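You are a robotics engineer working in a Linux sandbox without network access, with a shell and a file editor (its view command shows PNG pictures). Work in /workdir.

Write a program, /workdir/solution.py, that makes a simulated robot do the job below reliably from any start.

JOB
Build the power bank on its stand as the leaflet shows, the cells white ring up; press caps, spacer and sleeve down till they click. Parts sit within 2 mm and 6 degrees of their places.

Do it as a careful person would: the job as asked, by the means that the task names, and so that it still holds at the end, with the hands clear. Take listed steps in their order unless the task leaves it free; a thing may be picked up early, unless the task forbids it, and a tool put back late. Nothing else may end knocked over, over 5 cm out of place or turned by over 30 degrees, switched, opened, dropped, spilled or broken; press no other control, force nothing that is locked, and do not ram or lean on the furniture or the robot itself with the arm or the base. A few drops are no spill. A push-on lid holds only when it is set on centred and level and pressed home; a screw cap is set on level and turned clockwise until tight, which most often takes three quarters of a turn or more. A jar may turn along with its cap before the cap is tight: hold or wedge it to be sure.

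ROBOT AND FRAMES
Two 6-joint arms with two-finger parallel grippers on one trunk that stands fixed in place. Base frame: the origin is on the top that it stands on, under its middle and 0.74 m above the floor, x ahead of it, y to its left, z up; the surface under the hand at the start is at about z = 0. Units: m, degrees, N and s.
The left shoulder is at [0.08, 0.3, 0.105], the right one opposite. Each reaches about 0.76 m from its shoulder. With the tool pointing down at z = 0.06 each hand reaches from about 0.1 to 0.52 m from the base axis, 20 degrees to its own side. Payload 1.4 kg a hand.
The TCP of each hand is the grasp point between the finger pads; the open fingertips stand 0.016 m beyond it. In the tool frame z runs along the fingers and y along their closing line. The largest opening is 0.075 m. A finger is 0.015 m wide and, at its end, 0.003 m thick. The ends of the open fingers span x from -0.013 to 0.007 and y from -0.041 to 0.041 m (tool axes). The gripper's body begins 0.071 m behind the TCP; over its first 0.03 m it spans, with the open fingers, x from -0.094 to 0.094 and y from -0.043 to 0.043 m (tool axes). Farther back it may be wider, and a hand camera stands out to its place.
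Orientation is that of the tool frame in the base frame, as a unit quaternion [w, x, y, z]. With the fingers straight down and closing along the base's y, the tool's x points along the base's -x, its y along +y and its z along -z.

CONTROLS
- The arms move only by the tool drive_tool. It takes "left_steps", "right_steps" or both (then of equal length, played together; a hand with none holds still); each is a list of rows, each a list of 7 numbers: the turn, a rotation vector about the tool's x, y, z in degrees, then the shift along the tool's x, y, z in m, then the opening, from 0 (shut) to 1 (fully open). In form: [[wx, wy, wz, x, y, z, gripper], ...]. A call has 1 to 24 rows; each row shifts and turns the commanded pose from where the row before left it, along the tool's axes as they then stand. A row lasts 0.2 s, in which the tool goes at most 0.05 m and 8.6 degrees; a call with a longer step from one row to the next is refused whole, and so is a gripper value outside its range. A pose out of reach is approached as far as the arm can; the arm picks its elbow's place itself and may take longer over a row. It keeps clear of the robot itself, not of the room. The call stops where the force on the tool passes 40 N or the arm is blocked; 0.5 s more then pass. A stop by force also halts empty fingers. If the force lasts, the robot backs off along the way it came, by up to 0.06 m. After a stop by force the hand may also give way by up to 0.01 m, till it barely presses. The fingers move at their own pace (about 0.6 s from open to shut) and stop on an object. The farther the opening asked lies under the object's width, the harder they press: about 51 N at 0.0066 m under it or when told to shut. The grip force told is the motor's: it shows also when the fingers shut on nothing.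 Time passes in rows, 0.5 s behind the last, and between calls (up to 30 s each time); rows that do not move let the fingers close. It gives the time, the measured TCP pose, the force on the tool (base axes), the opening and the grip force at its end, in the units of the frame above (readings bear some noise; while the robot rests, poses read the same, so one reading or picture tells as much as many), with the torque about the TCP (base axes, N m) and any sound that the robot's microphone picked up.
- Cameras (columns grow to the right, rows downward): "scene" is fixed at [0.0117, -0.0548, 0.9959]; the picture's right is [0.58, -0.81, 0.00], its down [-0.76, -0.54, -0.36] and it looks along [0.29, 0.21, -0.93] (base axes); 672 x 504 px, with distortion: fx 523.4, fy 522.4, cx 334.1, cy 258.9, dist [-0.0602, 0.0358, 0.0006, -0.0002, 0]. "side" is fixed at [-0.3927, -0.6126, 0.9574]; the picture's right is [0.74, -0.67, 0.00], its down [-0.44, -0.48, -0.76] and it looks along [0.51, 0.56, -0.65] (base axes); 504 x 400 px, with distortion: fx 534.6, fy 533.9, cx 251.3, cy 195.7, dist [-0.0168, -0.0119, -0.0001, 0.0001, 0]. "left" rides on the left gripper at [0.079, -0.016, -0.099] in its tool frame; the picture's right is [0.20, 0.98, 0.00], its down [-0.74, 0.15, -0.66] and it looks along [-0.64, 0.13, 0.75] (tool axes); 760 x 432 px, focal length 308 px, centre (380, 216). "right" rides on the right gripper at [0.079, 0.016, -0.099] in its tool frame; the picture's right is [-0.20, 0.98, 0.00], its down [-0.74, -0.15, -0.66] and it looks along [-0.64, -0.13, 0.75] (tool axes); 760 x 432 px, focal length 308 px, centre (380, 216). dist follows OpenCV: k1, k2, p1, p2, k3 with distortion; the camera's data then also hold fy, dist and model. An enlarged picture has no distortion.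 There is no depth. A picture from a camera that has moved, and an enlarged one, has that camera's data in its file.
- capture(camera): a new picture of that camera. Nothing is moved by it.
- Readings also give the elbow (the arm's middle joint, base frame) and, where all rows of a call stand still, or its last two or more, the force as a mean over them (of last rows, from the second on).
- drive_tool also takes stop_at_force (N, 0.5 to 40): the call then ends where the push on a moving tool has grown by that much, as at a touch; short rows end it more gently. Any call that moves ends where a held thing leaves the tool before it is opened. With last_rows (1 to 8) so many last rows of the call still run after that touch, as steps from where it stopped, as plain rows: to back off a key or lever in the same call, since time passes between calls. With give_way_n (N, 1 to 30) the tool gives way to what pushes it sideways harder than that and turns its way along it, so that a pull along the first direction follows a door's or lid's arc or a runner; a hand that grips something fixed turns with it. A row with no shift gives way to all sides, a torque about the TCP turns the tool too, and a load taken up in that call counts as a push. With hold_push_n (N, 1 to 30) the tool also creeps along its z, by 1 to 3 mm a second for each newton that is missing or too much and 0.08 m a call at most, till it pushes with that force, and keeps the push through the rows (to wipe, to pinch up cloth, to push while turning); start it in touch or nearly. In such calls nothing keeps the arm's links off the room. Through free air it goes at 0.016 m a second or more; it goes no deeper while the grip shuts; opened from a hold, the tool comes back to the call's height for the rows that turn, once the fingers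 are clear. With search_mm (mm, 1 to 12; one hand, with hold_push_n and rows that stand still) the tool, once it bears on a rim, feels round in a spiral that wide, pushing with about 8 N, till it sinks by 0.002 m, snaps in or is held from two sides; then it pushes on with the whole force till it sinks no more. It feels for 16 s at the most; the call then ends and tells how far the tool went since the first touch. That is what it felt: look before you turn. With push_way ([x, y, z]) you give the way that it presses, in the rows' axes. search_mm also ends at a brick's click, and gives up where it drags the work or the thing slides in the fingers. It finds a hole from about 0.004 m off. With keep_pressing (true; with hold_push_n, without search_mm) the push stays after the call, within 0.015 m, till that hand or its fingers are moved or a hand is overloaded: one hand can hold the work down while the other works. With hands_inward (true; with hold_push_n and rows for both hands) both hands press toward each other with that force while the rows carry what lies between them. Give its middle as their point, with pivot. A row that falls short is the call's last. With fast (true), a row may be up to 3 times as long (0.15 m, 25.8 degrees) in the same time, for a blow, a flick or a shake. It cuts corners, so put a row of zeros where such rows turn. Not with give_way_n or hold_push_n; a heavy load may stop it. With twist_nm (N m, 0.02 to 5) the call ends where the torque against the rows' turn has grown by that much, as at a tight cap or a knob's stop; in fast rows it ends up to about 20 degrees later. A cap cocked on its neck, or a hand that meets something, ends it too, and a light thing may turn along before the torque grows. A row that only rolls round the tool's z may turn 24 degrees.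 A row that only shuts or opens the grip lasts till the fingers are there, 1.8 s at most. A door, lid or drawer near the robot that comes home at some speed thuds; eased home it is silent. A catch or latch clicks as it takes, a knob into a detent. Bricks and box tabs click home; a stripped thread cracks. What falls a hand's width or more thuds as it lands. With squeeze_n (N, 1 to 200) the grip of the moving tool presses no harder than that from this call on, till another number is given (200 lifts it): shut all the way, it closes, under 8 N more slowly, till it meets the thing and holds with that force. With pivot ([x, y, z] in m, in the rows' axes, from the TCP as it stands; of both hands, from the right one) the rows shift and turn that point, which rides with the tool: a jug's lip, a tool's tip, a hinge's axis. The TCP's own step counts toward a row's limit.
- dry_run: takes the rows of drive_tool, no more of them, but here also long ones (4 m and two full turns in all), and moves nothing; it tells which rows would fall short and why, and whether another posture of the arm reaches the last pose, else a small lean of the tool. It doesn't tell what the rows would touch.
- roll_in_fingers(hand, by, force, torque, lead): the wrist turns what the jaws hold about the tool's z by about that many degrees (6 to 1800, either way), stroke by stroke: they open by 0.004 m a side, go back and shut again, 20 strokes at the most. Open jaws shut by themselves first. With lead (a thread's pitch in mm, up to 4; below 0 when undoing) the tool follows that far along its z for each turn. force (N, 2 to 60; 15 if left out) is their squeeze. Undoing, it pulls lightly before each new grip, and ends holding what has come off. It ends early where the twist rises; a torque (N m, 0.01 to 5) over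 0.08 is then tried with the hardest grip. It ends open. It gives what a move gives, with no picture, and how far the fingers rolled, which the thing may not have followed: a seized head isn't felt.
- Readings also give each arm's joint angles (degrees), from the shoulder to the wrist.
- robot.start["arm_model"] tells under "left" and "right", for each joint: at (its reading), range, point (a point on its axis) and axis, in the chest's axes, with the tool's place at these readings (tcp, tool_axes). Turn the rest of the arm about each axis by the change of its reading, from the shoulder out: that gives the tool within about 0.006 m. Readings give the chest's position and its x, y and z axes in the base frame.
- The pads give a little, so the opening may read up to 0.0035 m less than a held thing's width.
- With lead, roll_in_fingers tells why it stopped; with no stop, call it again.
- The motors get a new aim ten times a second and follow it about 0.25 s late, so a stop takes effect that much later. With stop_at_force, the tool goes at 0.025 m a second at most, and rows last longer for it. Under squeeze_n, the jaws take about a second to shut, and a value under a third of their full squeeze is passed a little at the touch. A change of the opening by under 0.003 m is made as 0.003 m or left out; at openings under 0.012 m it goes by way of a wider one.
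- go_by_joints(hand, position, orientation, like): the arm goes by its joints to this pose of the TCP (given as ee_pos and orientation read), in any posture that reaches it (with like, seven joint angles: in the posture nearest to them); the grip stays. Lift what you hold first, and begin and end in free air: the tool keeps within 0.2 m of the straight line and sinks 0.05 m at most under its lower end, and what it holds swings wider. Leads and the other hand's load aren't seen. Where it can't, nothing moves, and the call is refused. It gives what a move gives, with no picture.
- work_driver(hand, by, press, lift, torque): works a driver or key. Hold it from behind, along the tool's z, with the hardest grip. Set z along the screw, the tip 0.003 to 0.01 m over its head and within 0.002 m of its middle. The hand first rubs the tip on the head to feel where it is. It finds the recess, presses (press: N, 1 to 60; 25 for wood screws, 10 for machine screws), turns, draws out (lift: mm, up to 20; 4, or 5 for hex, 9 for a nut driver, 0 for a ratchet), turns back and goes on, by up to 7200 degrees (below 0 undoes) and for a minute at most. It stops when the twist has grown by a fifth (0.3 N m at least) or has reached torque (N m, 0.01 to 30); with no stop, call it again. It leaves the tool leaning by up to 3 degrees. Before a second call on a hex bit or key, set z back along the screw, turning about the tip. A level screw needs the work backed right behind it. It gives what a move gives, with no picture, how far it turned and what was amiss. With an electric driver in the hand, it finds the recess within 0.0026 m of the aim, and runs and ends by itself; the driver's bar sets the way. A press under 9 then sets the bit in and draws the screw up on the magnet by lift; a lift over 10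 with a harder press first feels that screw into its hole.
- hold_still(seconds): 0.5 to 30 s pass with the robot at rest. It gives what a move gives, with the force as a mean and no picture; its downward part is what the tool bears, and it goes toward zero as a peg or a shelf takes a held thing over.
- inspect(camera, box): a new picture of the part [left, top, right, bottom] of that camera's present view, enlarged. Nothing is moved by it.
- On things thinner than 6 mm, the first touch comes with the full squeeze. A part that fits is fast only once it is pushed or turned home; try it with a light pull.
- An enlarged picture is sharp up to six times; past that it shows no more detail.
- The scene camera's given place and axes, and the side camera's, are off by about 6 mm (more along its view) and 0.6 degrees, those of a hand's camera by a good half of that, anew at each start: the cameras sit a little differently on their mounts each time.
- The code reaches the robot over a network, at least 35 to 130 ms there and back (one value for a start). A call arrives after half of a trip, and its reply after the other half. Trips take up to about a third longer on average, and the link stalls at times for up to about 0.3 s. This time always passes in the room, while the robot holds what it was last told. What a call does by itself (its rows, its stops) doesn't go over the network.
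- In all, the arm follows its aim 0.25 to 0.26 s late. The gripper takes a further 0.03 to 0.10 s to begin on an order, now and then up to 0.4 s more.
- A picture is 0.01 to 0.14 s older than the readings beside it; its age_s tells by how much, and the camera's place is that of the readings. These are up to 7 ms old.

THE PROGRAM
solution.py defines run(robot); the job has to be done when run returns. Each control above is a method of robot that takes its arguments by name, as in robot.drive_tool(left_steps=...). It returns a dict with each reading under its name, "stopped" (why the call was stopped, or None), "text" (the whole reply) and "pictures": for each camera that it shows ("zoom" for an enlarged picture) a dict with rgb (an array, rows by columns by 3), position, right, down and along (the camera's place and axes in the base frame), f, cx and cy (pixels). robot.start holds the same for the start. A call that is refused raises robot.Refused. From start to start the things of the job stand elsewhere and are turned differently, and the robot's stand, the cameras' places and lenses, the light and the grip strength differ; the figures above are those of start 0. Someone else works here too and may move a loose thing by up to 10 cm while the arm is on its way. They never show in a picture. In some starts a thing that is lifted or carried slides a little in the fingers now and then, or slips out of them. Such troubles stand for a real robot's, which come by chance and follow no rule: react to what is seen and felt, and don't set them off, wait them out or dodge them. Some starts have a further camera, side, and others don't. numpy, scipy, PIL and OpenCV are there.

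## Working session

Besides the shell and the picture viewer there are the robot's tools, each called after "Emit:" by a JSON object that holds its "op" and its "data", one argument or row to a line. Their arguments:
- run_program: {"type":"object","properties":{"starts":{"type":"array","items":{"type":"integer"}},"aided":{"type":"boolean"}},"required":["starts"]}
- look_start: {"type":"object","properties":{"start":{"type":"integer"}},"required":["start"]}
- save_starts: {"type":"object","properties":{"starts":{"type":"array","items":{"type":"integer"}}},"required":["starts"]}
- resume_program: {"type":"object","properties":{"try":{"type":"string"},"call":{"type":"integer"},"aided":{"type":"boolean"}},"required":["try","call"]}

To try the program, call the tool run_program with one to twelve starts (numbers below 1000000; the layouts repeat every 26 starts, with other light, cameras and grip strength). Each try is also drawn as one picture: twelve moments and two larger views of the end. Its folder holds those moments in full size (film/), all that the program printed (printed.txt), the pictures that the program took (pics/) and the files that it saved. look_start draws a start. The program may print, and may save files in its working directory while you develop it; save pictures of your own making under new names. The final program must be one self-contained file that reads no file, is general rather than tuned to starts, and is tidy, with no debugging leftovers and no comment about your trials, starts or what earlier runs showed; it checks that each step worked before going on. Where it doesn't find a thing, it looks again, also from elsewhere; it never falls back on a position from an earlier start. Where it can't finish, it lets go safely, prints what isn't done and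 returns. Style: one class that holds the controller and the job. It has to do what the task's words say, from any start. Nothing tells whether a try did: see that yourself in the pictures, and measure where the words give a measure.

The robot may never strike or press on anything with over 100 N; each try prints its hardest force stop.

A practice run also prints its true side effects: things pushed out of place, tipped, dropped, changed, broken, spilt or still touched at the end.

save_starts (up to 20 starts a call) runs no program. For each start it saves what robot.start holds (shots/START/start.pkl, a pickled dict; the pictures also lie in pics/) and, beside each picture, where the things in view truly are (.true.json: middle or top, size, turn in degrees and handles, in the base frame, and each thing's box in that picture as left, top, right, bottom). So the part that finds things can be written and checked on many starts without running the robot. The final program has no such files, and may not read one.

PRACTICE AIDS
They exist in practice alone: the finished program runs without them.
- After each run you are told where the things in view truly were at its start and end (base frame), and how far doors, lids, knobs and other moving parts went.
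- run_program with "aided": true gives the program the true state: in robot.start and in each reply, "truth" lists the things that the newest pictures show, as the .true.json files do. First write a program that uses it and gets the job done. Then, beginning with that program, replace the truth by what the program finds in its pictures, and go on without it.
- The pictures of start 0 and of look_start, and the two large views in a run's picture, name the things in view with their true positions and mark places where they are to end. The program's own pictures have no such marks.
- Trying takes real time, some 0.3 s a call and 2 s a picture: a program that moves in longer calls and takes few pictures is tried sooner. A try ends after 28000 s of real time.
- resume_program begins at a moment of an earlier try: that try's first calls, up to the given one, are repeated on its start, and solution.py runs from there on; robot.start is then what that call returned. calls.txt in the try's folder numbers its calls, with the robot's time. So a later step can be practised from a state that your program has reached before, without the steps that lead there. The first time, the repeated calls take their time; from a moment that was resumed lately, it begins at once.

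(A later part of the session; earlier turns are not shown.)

Emit:
{"op": "run_program", "data": {
  "starts": [4,1,9,17],
  "aided": true
}}

```text
start 4: the program ran to its end; ended at 68 s after 53 calls; force stops 0; side effects: none; picture: runs/034_start4/film.png
truly, at the start (base frame, m): steel assembly stand middle [0.28, 0.231, 0.009], turned -18.0 degrees; copper contact plate middle [0.242, 0.439, 0.015], turned -113.0 degrees; purple round cell middle [0.317, -0.061, 0.033], turned 24.0 degrees; purple round cell middle [0.257, 0.129, 0.033], turned -9.0 degrees; purple round cell middle [0.16, 0.179, 0.033], turned -43.0 degrees; purple round cell middle [0.447, -0.128, 0.033], turned 123.0 degrees; purple round cell middle [0.083, 0.127, 0.033], turned 55.0 degrees; red cell bridge middle [0.294, 0.418, 0.013], turned -113.0 degrees; green charger board middle [0.345, 0.396, 0.018], turned -113.0 degrees; black foot cap middle [0.19, 0.461, 0.018], turned -113.0 degrees; white cell spacer middle [0.438, 0.386, 0.011], turned 79.0 degrees; blue metal sleeve middle [0.439, 0.014, 0.015], turned -88.0 degrees; grey top cap middle [0.165, 0.04, 0.004], turned -46.0 degrees; orange dust cap middle [0.183, 0.124, 0.005], turned 48.0 degrees; orange dust cap middle [0.469, 0.245, 0.005], turned 119.0 degrees; teal phone back middle [0.324, -0.29, 0.031], turned -90.0 degrees
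truly, at the end (base frame, m): steel assembly stand middle [0.28, 0.231, 0.009], turned -18.0 degrees; copper contact plate middle [0.242, 0.439, 0.015], turned -113.0 degrees; purple round cell middle [0.308, -0.055, 0.009], turned 105.0 degrees; purple round cell middle [0.257, 0.129, 0.033], turned -9.0 degrees; purple round cell middle [0.16, 0.179, 0.033], turned -43.0 degrees; purple round cell middle [0.447, -0.128, 0.033], turned 123.0 degrees; purple round cell middle [0.083, 0.127, 0.033], turned 55.0 degrees; red cell bridge middle [0.294, 0.418, 0.013], turned -113.0 degrees; green charger board middle [0.345, 0.396, 0.018], turned -113.0 degrees; black foot cap middle [0.19, 0.461, 0.018], turned -113.0 degrees; white cell spacer middle [0.438, 0.386, 0.011], turned 79.0 degrees; blue metal sleeve middle [0.442, 0.015, 0.015], turned -88.0 degrees; grey top cap middle [0.165, 0.04, 0.004], turned -46.0 degrees; orange dust cap middle [0.183, 0.124, 0.005], turned 48.0 degrees; orange dust cap middle [0.469, 0.245, 0.005], turned 119.0 degrees; black cell holder middle [0.354, 0.055, 0.008], turned -90.0 degrees
the sleeve was not caught

start 1: the program ran to its end; ended at 50 s after 46 calls; force stops 0; side effects: none; picture: runs/034_start1/film.png
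truly, at the start (base frame, m): steel assembly stand middle [0.281, 0.144, 0.009], turned 89.0 degrees; copper contact plate middle [0.244, 0.339, 0.015], turned -101.0 degrees; purple round cell middle [0.206, 0.196, 0.033], turned 35.0 degrees; purple round cell middle [0.276, -0.154, 0.033], turned -83.0 degrees; purple round cell middle [0.242, -0.079, 0.033], turned 174.0 degrees; purple round cell middle [0.368, 0.077, 0.033], turned 75.0 degrees; purple round cell middle [0.297, -0.052, 0.033], turned -24.0 degrees; red cell bridge middle [0.444, 0.143, 0.008], turned 62.0 degrees; green charger board middle [0.354, 0.319, 0.018], turned -101.0 degrees; black foot cap middle [0.189, 0.35, 0.018], turned -101.0 degrees; white cell spacer middle [0.441, -0.136, 0.011], turned -135.0 degrees; blue metal sleeve middle [0.17, -0.16, 0.015], turned 4.0 degrees; grey top cap middle [0.189, 0.002, 0.004], turned 163.0 degrees; orange dust cap middle [0.109, 0.181, 0.005], turned 170.0 degrees; orange dust cap middle [0.133, -0.069, 0.005], turned -91.0 degrees; teal phone back middle [0.324, -0.39, 0.031], turned -90.0 degrees
truly, at the end (base frame, m): steel assembly stand middle [0.281, 0.144, 0.009], turned 89.0 degrees; copper contact plate middle [0.244, 0.339, 0.015], turned -101.0 degrees; purple round cell middle [0.206, 0.196, 0.033], turned 35.0 degrees; purple round cell middle [0.276, -0.154, 0.033], turned -83.0 degrees; purple round cell middle [0.242, -0.079, 0.033], turned 174.0 degrees; purple round cell middle [0.368, 0.077, 0.033], turned 75.0 degrees; purple round cell middle [0.297, -0.052, 0.033], turned -24.0 degrees; red cell bridge middle [0.444, 0.143, 0.008], turned 62.0 degrees; green charger board middle [0.354, 0.319, 0.018], turned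 -101.0 degrees; black foot cap middle [0.189, 0.35, 0.018], turned -101.0 degrees; white cell spacer middle [0.441, -0.136, 0.011], turned -135.0 degrees; blue metal sleeve middle [0.171, -0.129, 0.015], turned 8.0 degrees; grey top cap middle [0.189, 0.002, 0.004], turned 163.0 degrees; orange dust cap middle [0.109, 0.181, 0.005], turned 170.0 degrees; orange dust cap middle [0.133, -0.069, 0.005], turned -91.0 degrees; new socket board middle [0.289, -0.255, 0.015], turned -90.0 degrees
the right arm was stopped: stopped in row 6 (right hand): the held thing left the tool; the commanded pose is now the measured one

start 9: the program ran to its end; ended at 53 s after 46 calls; force stops 0; side effects: none; picture: runs/034_start9/film.png
truly, at the start (base frame, m): steel assembly stand middle [0.172, 0.127, 0.009], turned -121.0 degrees; copper contact plate middle [0.31, 0.319, 0.015], turned -95.0 degrees; purple round cell middle [0.274, 0.178, 0.033], turned 35.0 degrees; purple round cell middle [0.123, -0.041, 0.033], turned 92.0 degrees; purple round cell middle [0.258, -0.184, 0.033], turned 173.0 degrees; purple round cell middle [0.444, -0.098, 0.033], turned 151.0 degrees; purple round cell middle [0.278, -0.11, 0.033], turned -120.0 degrees; red cell bridge middle [0.149, 0.386, 0.008], turned 14.0 degrees; green charger board middle [0.422, 0.31, 0.018], turned -95.0 degrees; black foot cap middle [0.255, 0.324, 0.018], turned -95.0 degrees; white cell spacer middle [0.367, 0.149, 0.011], turned -124.0 degrees; blue metal sleeve middle [0.428, 0.021, 0.015], turned 91.0 degrees; grey top cap middle [0.249, -0.042, 0.004], turned 3.0 degrees; orange dust cap middle [0.126, -0.117, 0.005], turned 121.0 degrees; orange dust cap middle [0.372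, -0.208, 0.005], turned 31.0 degrees; long parts board middle [0.338, 0.317, 0.007], turned -95.0 degrees
truly, at the end (base frame, m): steel assembly stand middle [0.172, 0.127, 0.009], turned -121.0 degrees; copper contact plate middle [0.31, 0.319, 0.015], turned -95.0 degrees; purple round cell middle [0.274, 0.178, 0.033], turned 35.0 degrees; purple round cell middle [0.123, -0.041, 0.033], turned 92.0 degrees; purple round cell middle [0.258, -0.184, 0.033], turned 173.0 degrees; purple round cell middle [0.444, -0.098, 0.033], turned 151.0 degrees; purple round cell middle [0.278, -0.11, 0.033], turned -120.0 degrees; red cell bridge middle [0.149, 0.386, 0.008], turned 14.0 degrees; green charger board middle [0.422, 0.31, 0.018], turned -95.0 degrees; black foot cap middle [0.255, 0.324, 0.018], turned -95.0 degrees; white cell spacer middle [0.367, 0.149, 0.011], turned -124.0 degrees; blue metal sleeve middle [0.459, 0.016, 0.015], turned 90.0 degrees; grey top cap middle [0.249, -0.042, 0.004], turned 3.0 degrees; orange dust cap middle [0.126, -0.117, 0.005], turned 121.0 degrees; orange dust cap middle [0.372, -0.208, 0.005], turned 31.0 degrees; black cell holder middle [0.354, -0.045, 0.008], turned -90.0 degrees
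the right arm was stopped: stopped in row 1 (right hand): the held thing left the tool; the commanded pose is now the measured one

start 17: the program ran to its end; ended at 47 s after 42 calls; force stops 0; side effects: none; picture: runs/034_start17/film.png
truly, at the start (base frame, m): steel assembly stand middle [0.316, 0.056, 0.009], turned -85.0 degrees; copper contact plate middle [0.292, 0.254, 0.015], turned -80.0 degrees; purple round cell middle [0.364, -0.271, 0.033], turned 102.0 degrees; purple round cell middle [0.215, -0.145, 0.033], turned 77.0 degrees; purple round cell middle [0.173, -0.006, 0.033], turned -48.0 degrees; purple round cell middle [0.204, -0.066, 0.033], turned 178.0 degrees; purple round cell middle [0.471, -0.191, 0.033], turned -58.0 degrees; red cell bridge middle [0.431, 0.077, 0.008], turned 57.0 degrees; green charger board middle [0.402, 0.275, 0.018], turned -80.0 degrees; black foot cap middle [0.237, 0.244, 0.018], turned -80.0 degrees; white cell spacer middle [0.109, -0.146, 0.011], turned 47.0 degrees; blue metal sleeve middle [0.428, -0.094, 0.015], turned -85.0 degrees; grey top cap middle [0.083, 0.078, 0.004], turned 81.0 degrees; orange dust cap middle [0.132, -0.053, 0.005], turned -57.0 degrees; orange dust cap middle [0.206, 0.057, 0.005], turned -15.0 degrees; long parts board middle [0.319, 0.259, 0.007], turned -80.0 degrees
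truly, at the end (base frame, m): steel assembly stand middle [0.316, 0.056, 0.009], turned -85.0 degrees; copper contact plate middle [0.292, 0.254, 0.015], turned -80.0 degrees; purple round cell middle [0.364, -0.271, 0.033], turned 102.0 degrees; purple round cell middle [0.173, -0.006, 0.033], turned -48.0 degrees; purple round cell middle [0.204, -0.066, 0.033], turned 178.0 degrees; purple round cell middle [0.471, -0.191, 0.033], turned -58.0 degrees; red cell bridge middle [0.431, 0.077, 0.008], turned 57.0 degrees; green charger board middle [0.402, 0.275, 0.018], turned -80.0 degrees; black foot cap middle [0.237, 0.244, 0.018], turned -80.0 degrees; white cell spacer middle [0.109, -0.146, 0.011], turned 47.0 degrees; blue metal sleeve middle [0.428, -0.094, 0.015], turned -85.0 degrees; grey top cap middle [0.083, 0.078, 0.004], turned 81.0 degrees; orange dust cap middle [0.132, -0.053, 0.005], turned -57.0 degrees; orange dust cap middle [0.206, 0.057, 0.005], turned -15.0 degrees; black cell holder middle [0.354, -0.145, 0.008], turned -90.0 degrees; long parts board middle [0.319, 0.259, 0.007], turned -80.0 degrees
the sleeve is not where it was
```

```bash
cd /workdir; wc -l src/*.py; ls runs | tail -20
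```

```text
  129 src/a_geom.py
   68 src/b_arm.py
   46 src/c_shapes.py
  311 src/d_vision.py
   84 src/e_room.py
  101 src/f_job.py
  511 src/g_class.py
  131 src/h_plan.py
  391 src/i_handle.py
 1772 total
027_start0
028_start0
029_start10
029_start21
029_start3
029_start7
030_start21
031_start21
032_start10
032_start21
032_start3
032_start7
033_start10
033_start21
033_start3
033_start7
034_start1
034_start17
034_start4
034_start9
```

```bash
cd /workdir; cat src/a_geom.py src/b_arm.py src/f_job.py
```

```text
"""Builds the power bank on its stand with two soft, camera-guided arms."""
import itertools
from types import SimpleNamespace as Record

import cv2
import numpy as np
from scipy.linalg import block_diag
from scipy.ndimage import binary_opening, distance_transform_edt, grey_opening, map_coordinates
from scipy.spatial import ConvexHull
from scipy.spatial.transform import Rotation

MM = 1e-3
DEG = np.pi / 180
EX, EY, EZ = np.eye(3)


# ---------------------------------------------------------------- rigid motions

def rot(v):
    """Rotation matrix of a rotation vector."""
    return cv2.Rodrigues(np.asarray(v, float))[0]


def rotvec(R):
    return Rotation.from_matrix(R).as_rotvec()


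def frame(R=None, p=None):
    X = np.eye(4)
    if R is not None:
        X[:3, :3] = R
    if p is not None:
        X[:3, 3] = p
    return X


def shift(x=0.0, y=0.0, z=0.0):
    return frame(p=(x, y, z))


def turn(axis, angle):
    return frame(rot(axis * angle))


def flat(x, y, z, yaw):
    return frame(rot(EZ * yaw), (x, y, z))


def inv(X):
    return frame(X[:3, :3].T, -X[:3, :3].T @ X[:3, 3])


def apply(X, points):
    return np.asarray(points) @ X[:3, :3].T + X[:3, 3]


def nudge(X, d):
    """X shifted by d[:3] and turned by d[3:], both along its own axes."""
    return X @ frame(rot(d[3:]), d[:3])


def offset(A, B):
    """The d for which nudge(A, d) is B."""
    D = inv(A) @ B
    return np.r_[D[:3, 3], rotvec(D[:3, :3])]


def adjoint(X):
    """Carries a small shift and turn from the axes of X to those that X is given in."""
    R, p = X[:3, :3], X[:3, 3]
    return np.block([[R, np.cross(p, R.T).T], [np.zeros((3, 3)), R]])


def spread(*sigma):
    """Covariance of a pose from three shifts in mm and three turns in degrees."""
    return np.diag(np.multiply(sigma, [MM] * 3 + [DEG] * 3) ** 2)


def yaw_of(X):
    return np.arctan2(X[1, 0], X[0, 0])


def tilt_of(X):
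    return np.arccos(np.clip(X[2, 2], -1, 1))


def unit(v):
    return v / np.maximum(np.linalg.norm(v, axis=-1, keepdims=True), 1e-12)


# ---------------------------------------------------------------- shapes (given in mm)

def rounded(length, width, radius, z, x=0.0, y=0.0, steps=4):
    """Level outline of a rectangle with rounded corners."""
    points = []
    for k, (sx, sy) in enumerate(((1, 1), (-1, 1), (-1, -1), (1, -1))):
        a = (k + np.linspace(0, 1, steps + 1)) * np.pi / 2
        points.append(np.c_[x + sx * (length / 2 - radius) + radius * np.cos(a),
                            y + sy * (width / 2 - radius) + radius * np.sin(a), np.full(len(a), z)])
    return np.vstack(points) * MM


def disc(radius, z, x=0.0, y=0.0, steps=20, phase=0.0):
    a = (np.arange(steps) + phase) * 2 * np.pi / steps
    return np.c_[x + radius * np.cos(a), y + radius * np.sin(a), np.full(steps, z)] * MM


def slab(length, width, radius, z0, z1, bevel=0.0, x=0.0, y=0.0, steps=4):
    """Corner points of an upright prism whose upper and lower edges are bevelled."""
    rings = [(0, z0 + bevel), (0, z1 - bevel)]
    if bevel:
        rings += [(0.3 * bevel, z0 + 0.3 * bevel), (0.3 * bevel, z1 - 0.3 * bevel), (bevel, z0), (bevel, z1)]
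    return np.vstack([rounded(length - 2 * d, width - 2 * d, max(radius - d, 0.01), z, x, y, steps)
                      for d, z in rings])


def planes(points):
    """Bounding planes (outward normal, offset) of the convex hull of the points."""
    return np.unique(ConvexHull(points).equations.round(5), axis=0)


def hidden(eye, points, bounds, margin):
    """Which points lie behind or in a convex body, grown by the margin, as seen from the eye."""
    start = bounds[:, :3] @ eye + bounds[:, 3] - margin
    rate = (points - eye) @ bounds[:, :3].T
    t = -start / np.where(np.abs(rate) < 1e-12, 1e-12, rate)
    enter = np.where(rate < 0, t, 0).max(axis=1)
    leave = np.where(rate >= 0, t, 1).min(axis=1)
    return enter < np.minimum(leave, 1)


# ---------------------------------------------------------------- the arms

UPPER_ARM, FOREARM, WRIST_LINK = 0.264, np.array([0.245, 0.0, 0.06]), 0.074
SHOULDER = np.array([0.02, 0.0, 0.1051])
WRIST_TO_TCP = np.array([0.044, 0.0, 0.1662])
TOOL_AT_ZERO = np.array([[0.0, 0.0, 1.0], [0.0, 1.0, 0.0], [-1.0, 0.0, 0.0]])
BASES = {'left': np.array([0.06, 0.3, 0.0]), 'right': np.array([0.06, -0.3, 0.0])}
LIMITS = np.array([[-145, -86, -84, -87, -86, -116], [145, 115, 82, 87, 86, 116]]) * DEG


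def about(axis, angle):
    """Rotation matrices about the x (0), y (1) or z (2) axis for an array of angles."""
    R = np.zeros(np.shape(angle) + (3, 3))
    i, j = (axis + 1) % 3, (axis + 2) % 3
    R[..., axis, axis] = 1
    R[..., i, i] = R[..., j, j] = np.cos(angle)
    R[..., j, i] = np.sin(angle)
    R[..., i, j] = -R[..., j, i]
    return R


def chain(base, q):
    """Tool poses and the shoulder, elbow, forearm end and wrist points for arrays of joint angles."""
    q = np.asarray(q)
    R = about(2, q[..., 0])
    joints = [base + R @ SHOULDER]
    for k, link in ((1, EZ * UPPER_ARM), (2, FOREARM), (3, EX * WRIST_LINK)):
        R = R @ about(1, q[..., k])
        joints.append(joints[-1] + R @ link)
    R = R @ about(2, q[..., 4]) @ about(0, q[..., 5]) @ TOOL_AT_ZERO
    X = np.zeros(q.shape[:-1] + (4, 4))
    X[..., :3, :3], X[..., :3, 3], X[..., 3, 3] = R, joints[-1] + R @ WRIST_TO_TCP, 1
    return X, np.stack(joints, -2)


def forward(base, q):
    return chain(base, q)[0]


def inverse(base, X):
    """Joint angles (elbow up) for arrays of tool poses; NaN where the arm is too short."""
    R = X[..., :3, :3]
    w = X[..., :3, 3] - R @ WRIST_TO_TCP - base
    q1 = np.arctan2(w[..., 1], w[..., 0])
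    M = about(2, -q1) @ R @ TOOL_AT_ZERO.T
    pitch = np.arctan2(-M[..., 2, 0], M[..., 0, 0])
    a = np.hypot(w[..., 0], w[..., 1]) - WRIST_LINK * np.cos(pitch) - SHOULDER[0]
    b = w[..., 2] + WRIST_LINK * np.sin(pitch) - SHOULDER[2]
    fore = np.linalg.norm(FOREARM)
    c = (a * a + b * b - UPPER_ARM ** 2 - fore ** 2) / (2 * UPPER_ARM * fore)
    bend = np.arccos(np.where(np.abs(c) < 0.98, c, np.nan))
    q2 = np.arctan2(a, b) - np.arctan2(fore * np.sin(bend), UPPER_ARM + fore * np.cos(bend))
    q3 = bend - np.arctan2(FOREARM[0], FOREARM[2])
    return np.stack([q1, q2, q3, pitch - q2 - q3, np.arcsin(np.clip(M[..., 1, 0], -1, 1)),
                     np.arctan2(-M[..., 1, 2], M[..., 1, 1])], -1)


def slack(q):
    """Distance of the joint angles from their nearest limit; negative where they are out of reach."""
    return np.nan_to_num(np.minimum(q - LIMITS[0], LIMITS[1] - q).min(-1), nan=-1.0)


def jacobian(base, q):
    """Motion of the tool along and about its own axes for each joint."""
    X = forward(base, np.vstack([q, q + 1e-5 * np.eye(6)]))
    return np.array([offset(X[0], Y) for Y in X[1:]]).T / 1e-5


# ---------------------------------------------------------------- the job

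DOWN = turn(EY, np.pi)
FLIPS = np.array([np.eye(4), turn(EZ, np.pi)])
TIP = 16 * MM


def part(kind, seats, lead, sink, width, tips, squeeze, guides, press=None, rest=0.0, bite=0.0, leans=range(-30, 41, 10)):
    """A part's data, lengths in mm. Seats: x and z on the stand. Lead: how high over its seat it first meets
    its place. Sink: how far it then goes in by the shoulder alone. Width, tips: where it is held; the tool leans along its length, about a point a bite behind
    the fingertips. Guides: the parts that show its place. Press: 'held', or the height and the gap at which
    the fingertips press it home. Rest: the height at which it waits."""
    grips = [shift(z=(z + max(bite, 4 * abs(np.sin(lean * DEG)))) * MM) @ turn(EY, -lean * DEG) @ DOWN @ shift(z=bite * MM - TIP)
             for z in tips for lean in leans]
    return Record(kind=kind, seats=[shift(x * MM, 0, z * MM) for x, z in seats], lead=lead * MM, sink=sink * MM, width=width * MM,
                  grips=np.array(grips), squeeze=squeeze, guides=guides, press=press, rest=rest * MM,
                  thin=MODELS[kind].high[2] < 0.02)


PARTS = {p.kind: p for p in (
    part('stand', [], 0, 0, 80, [], 0, ()),
    part('foot cap', [(0, 14)], 4.5, 1.5, 29.4, [2.6], 20, ('stand',), (5, 0), rest=13),
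    part('plate', [(0, 19)], 7.5, 1, 21.4, [-0.6], 15, ('stand',), rest=13),
    part('spacer', [(0, 21)], 6, 4, 22, [10], 30, ('stand',), 'held'),
    part('cell', [(x, 22) for x in ROW], 21, 6, 18.4, [50], 25, ('spacer', 'stand', 'cell'), bite=6, leans=range(-100, 101, 10)),
    part('bridge', [(0, 79.5)], 7.5, 6, 25.4, [3.5], 25, ('spacer', 'stand', 'cell'), rest=2.5),
    part('board', [(0, 89.8)], 4.7, 2, 18.5, [-1], 15, ('bridge', 'stand'), rest=13),
    part('sleeve', [(0, 19)], 71, 6, 29.4, [60, 46, 32], 30, ('bridge', 'stand', 'board'), 'held'),
    part('top cap', [(0, 101.5)], 4, 2.5, 29.4, [3.5], 20, ('sleeve', 'stand'), (7, 14)),
    part('dust cap', [(x, 103.5) for x in PORTS], 5, 3, 12, [5], 15, ('top cap', 'sleeve'), (9, 0)))}
SEARCH_ORDER = ['stand', 'plate', 'sleeve', 'top cap', 'bridge', 'board', 'spacer', 'foot cap', 'dust cap'] + [
    'dust cap'] + ['cell'] * 5

# The sleeve is too wide to be gripped as it lies, so it is pinched by the upper wall at an open end.
# The fingers dip into that end, and the wall swings in line with them as it is lifted.
RIM, BITE = shift(0, 14.1 * MM, 86 * MM), 18 * MM
END_FOR_END = shift(z=86 * MM) @ turn(EY, np.pi)
DIPS = np.array([35, 45, 55]) * DEG
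PINCHES = np.array([shift(x * MM, 0, -BITE) @ turn(EY, lean * DEG) @ DOWN @ flip @ shift(z=-TIP)
                    for x in (-18, 0, 18) for lean in range(-30, 31, 15) for flip in FLIPS])
HOOKS = np.array([RIM @ turn(EX, -dip) @ shift(y=BITE * np.tan(dip) / 2) @ PINCHES for dip in DIPS])
HOOK_COSTS = ((DIPS - 25 * DEG) / (11 * DEG))[:, None] ** 2 + (PINCHES[:, 0, 3] / 0.025) ** 2

SIGNS = {'left': np.array([-1, 1, 1, 1, 1, -1]), 'right': np.array([1, 1, 1, 1, -1, 1])}
FRICTION = np.array([0.4, 1.0, 0.75, 0.55, 0.45, 0.35]) * DEG
SCATTER = np.array([0.1, 0.2, 0.27, 0.15, 0.08, 0.13]) * DEG
BACK = np.array([1.3, 1.5, 1.8, 1.5, 1.3, 1.5]) * DEG
PLAY = 0.1 * DEG
STILL, SLIP = np.zeros((6, 6)), spread(4, 0.1, 4, 0.6, 7, 0.1)
SHOVE = spread(6, 6, 0.1, 0.1, 0.1, 3)
LOOKOUTS = ((60, 60), (-45, 60), (60, -45), (0, 0), (-80, 30), (30, -80))
STEP, STEP_TURN = 0.045, 8 * DEG


def symmetries(kind, X):
    """The turns about its own axis after which a thing at pose X looks the same and can be gripped."""
    if X[2, 2] < 0.7:
        return FLIPS if kind == 'cell' else FLIPS[:1]
    return np.array([turn(EZ, a * DEG) for a in range(0, 360, 15)]) if kind == 'cell' else FLIPS


def depth_of(X, shape, grip):
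    """How far the fingertips reach down beside a thing at pose X."""
    return apply(X, shape.corners)[:, 2].max() - apply(X @ grip, EZ * TIP)[2] + 5 * MM * np.sin(tilt_of(X @ grip @ DOWN))


def lever(shape):
    """How far from its middle a part's fit is felt."""
    return min(1.8 * (shape.high[0] - shape.high[1]), 0.048)


def sideways(miss, shape):
    """How far a miss puts the worse end of a part aside."""
    return np.hypot(miss[0], abs(miss[1]) + lever(shape) * abs(miss[5]))


def excess(amount, scale):
    return (np.maximum(amount, 0) / scale) ** 2


def eased(count):
    return (1 - np.cos(np.arange(1, count + 1) * np.pi / count)) / 2


def best_turns(rates, miss):
    """The joint turns, the shoulder's left out, that promise the least miss when their own scatter is counted."""
    options = []
    for chosen in itertools.product((0, 1), (0,), (0, 1), (0, 1), (0, 1), (0, 1)):
        A = rates * chosen
        turns = -np.linalg.solve(A.T @ A + 20 * np.eye(6), A.T @ miss)
        if any(chosen):
            options.append((np.sum((miss + A @ turns) ** 2) + 0.4 * np.sum((A * SCATTER) ** 2), turns * chosen))
    return min(options, key=lambda option: option[0])[1]


def level_spread(X, *sigma):
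    """A spread along the base's axes, carried into those of the pose X."""
    A = adjoint(frame(X[:3, :3].T))
    return A @ spread(*sigma) @ A.T
```

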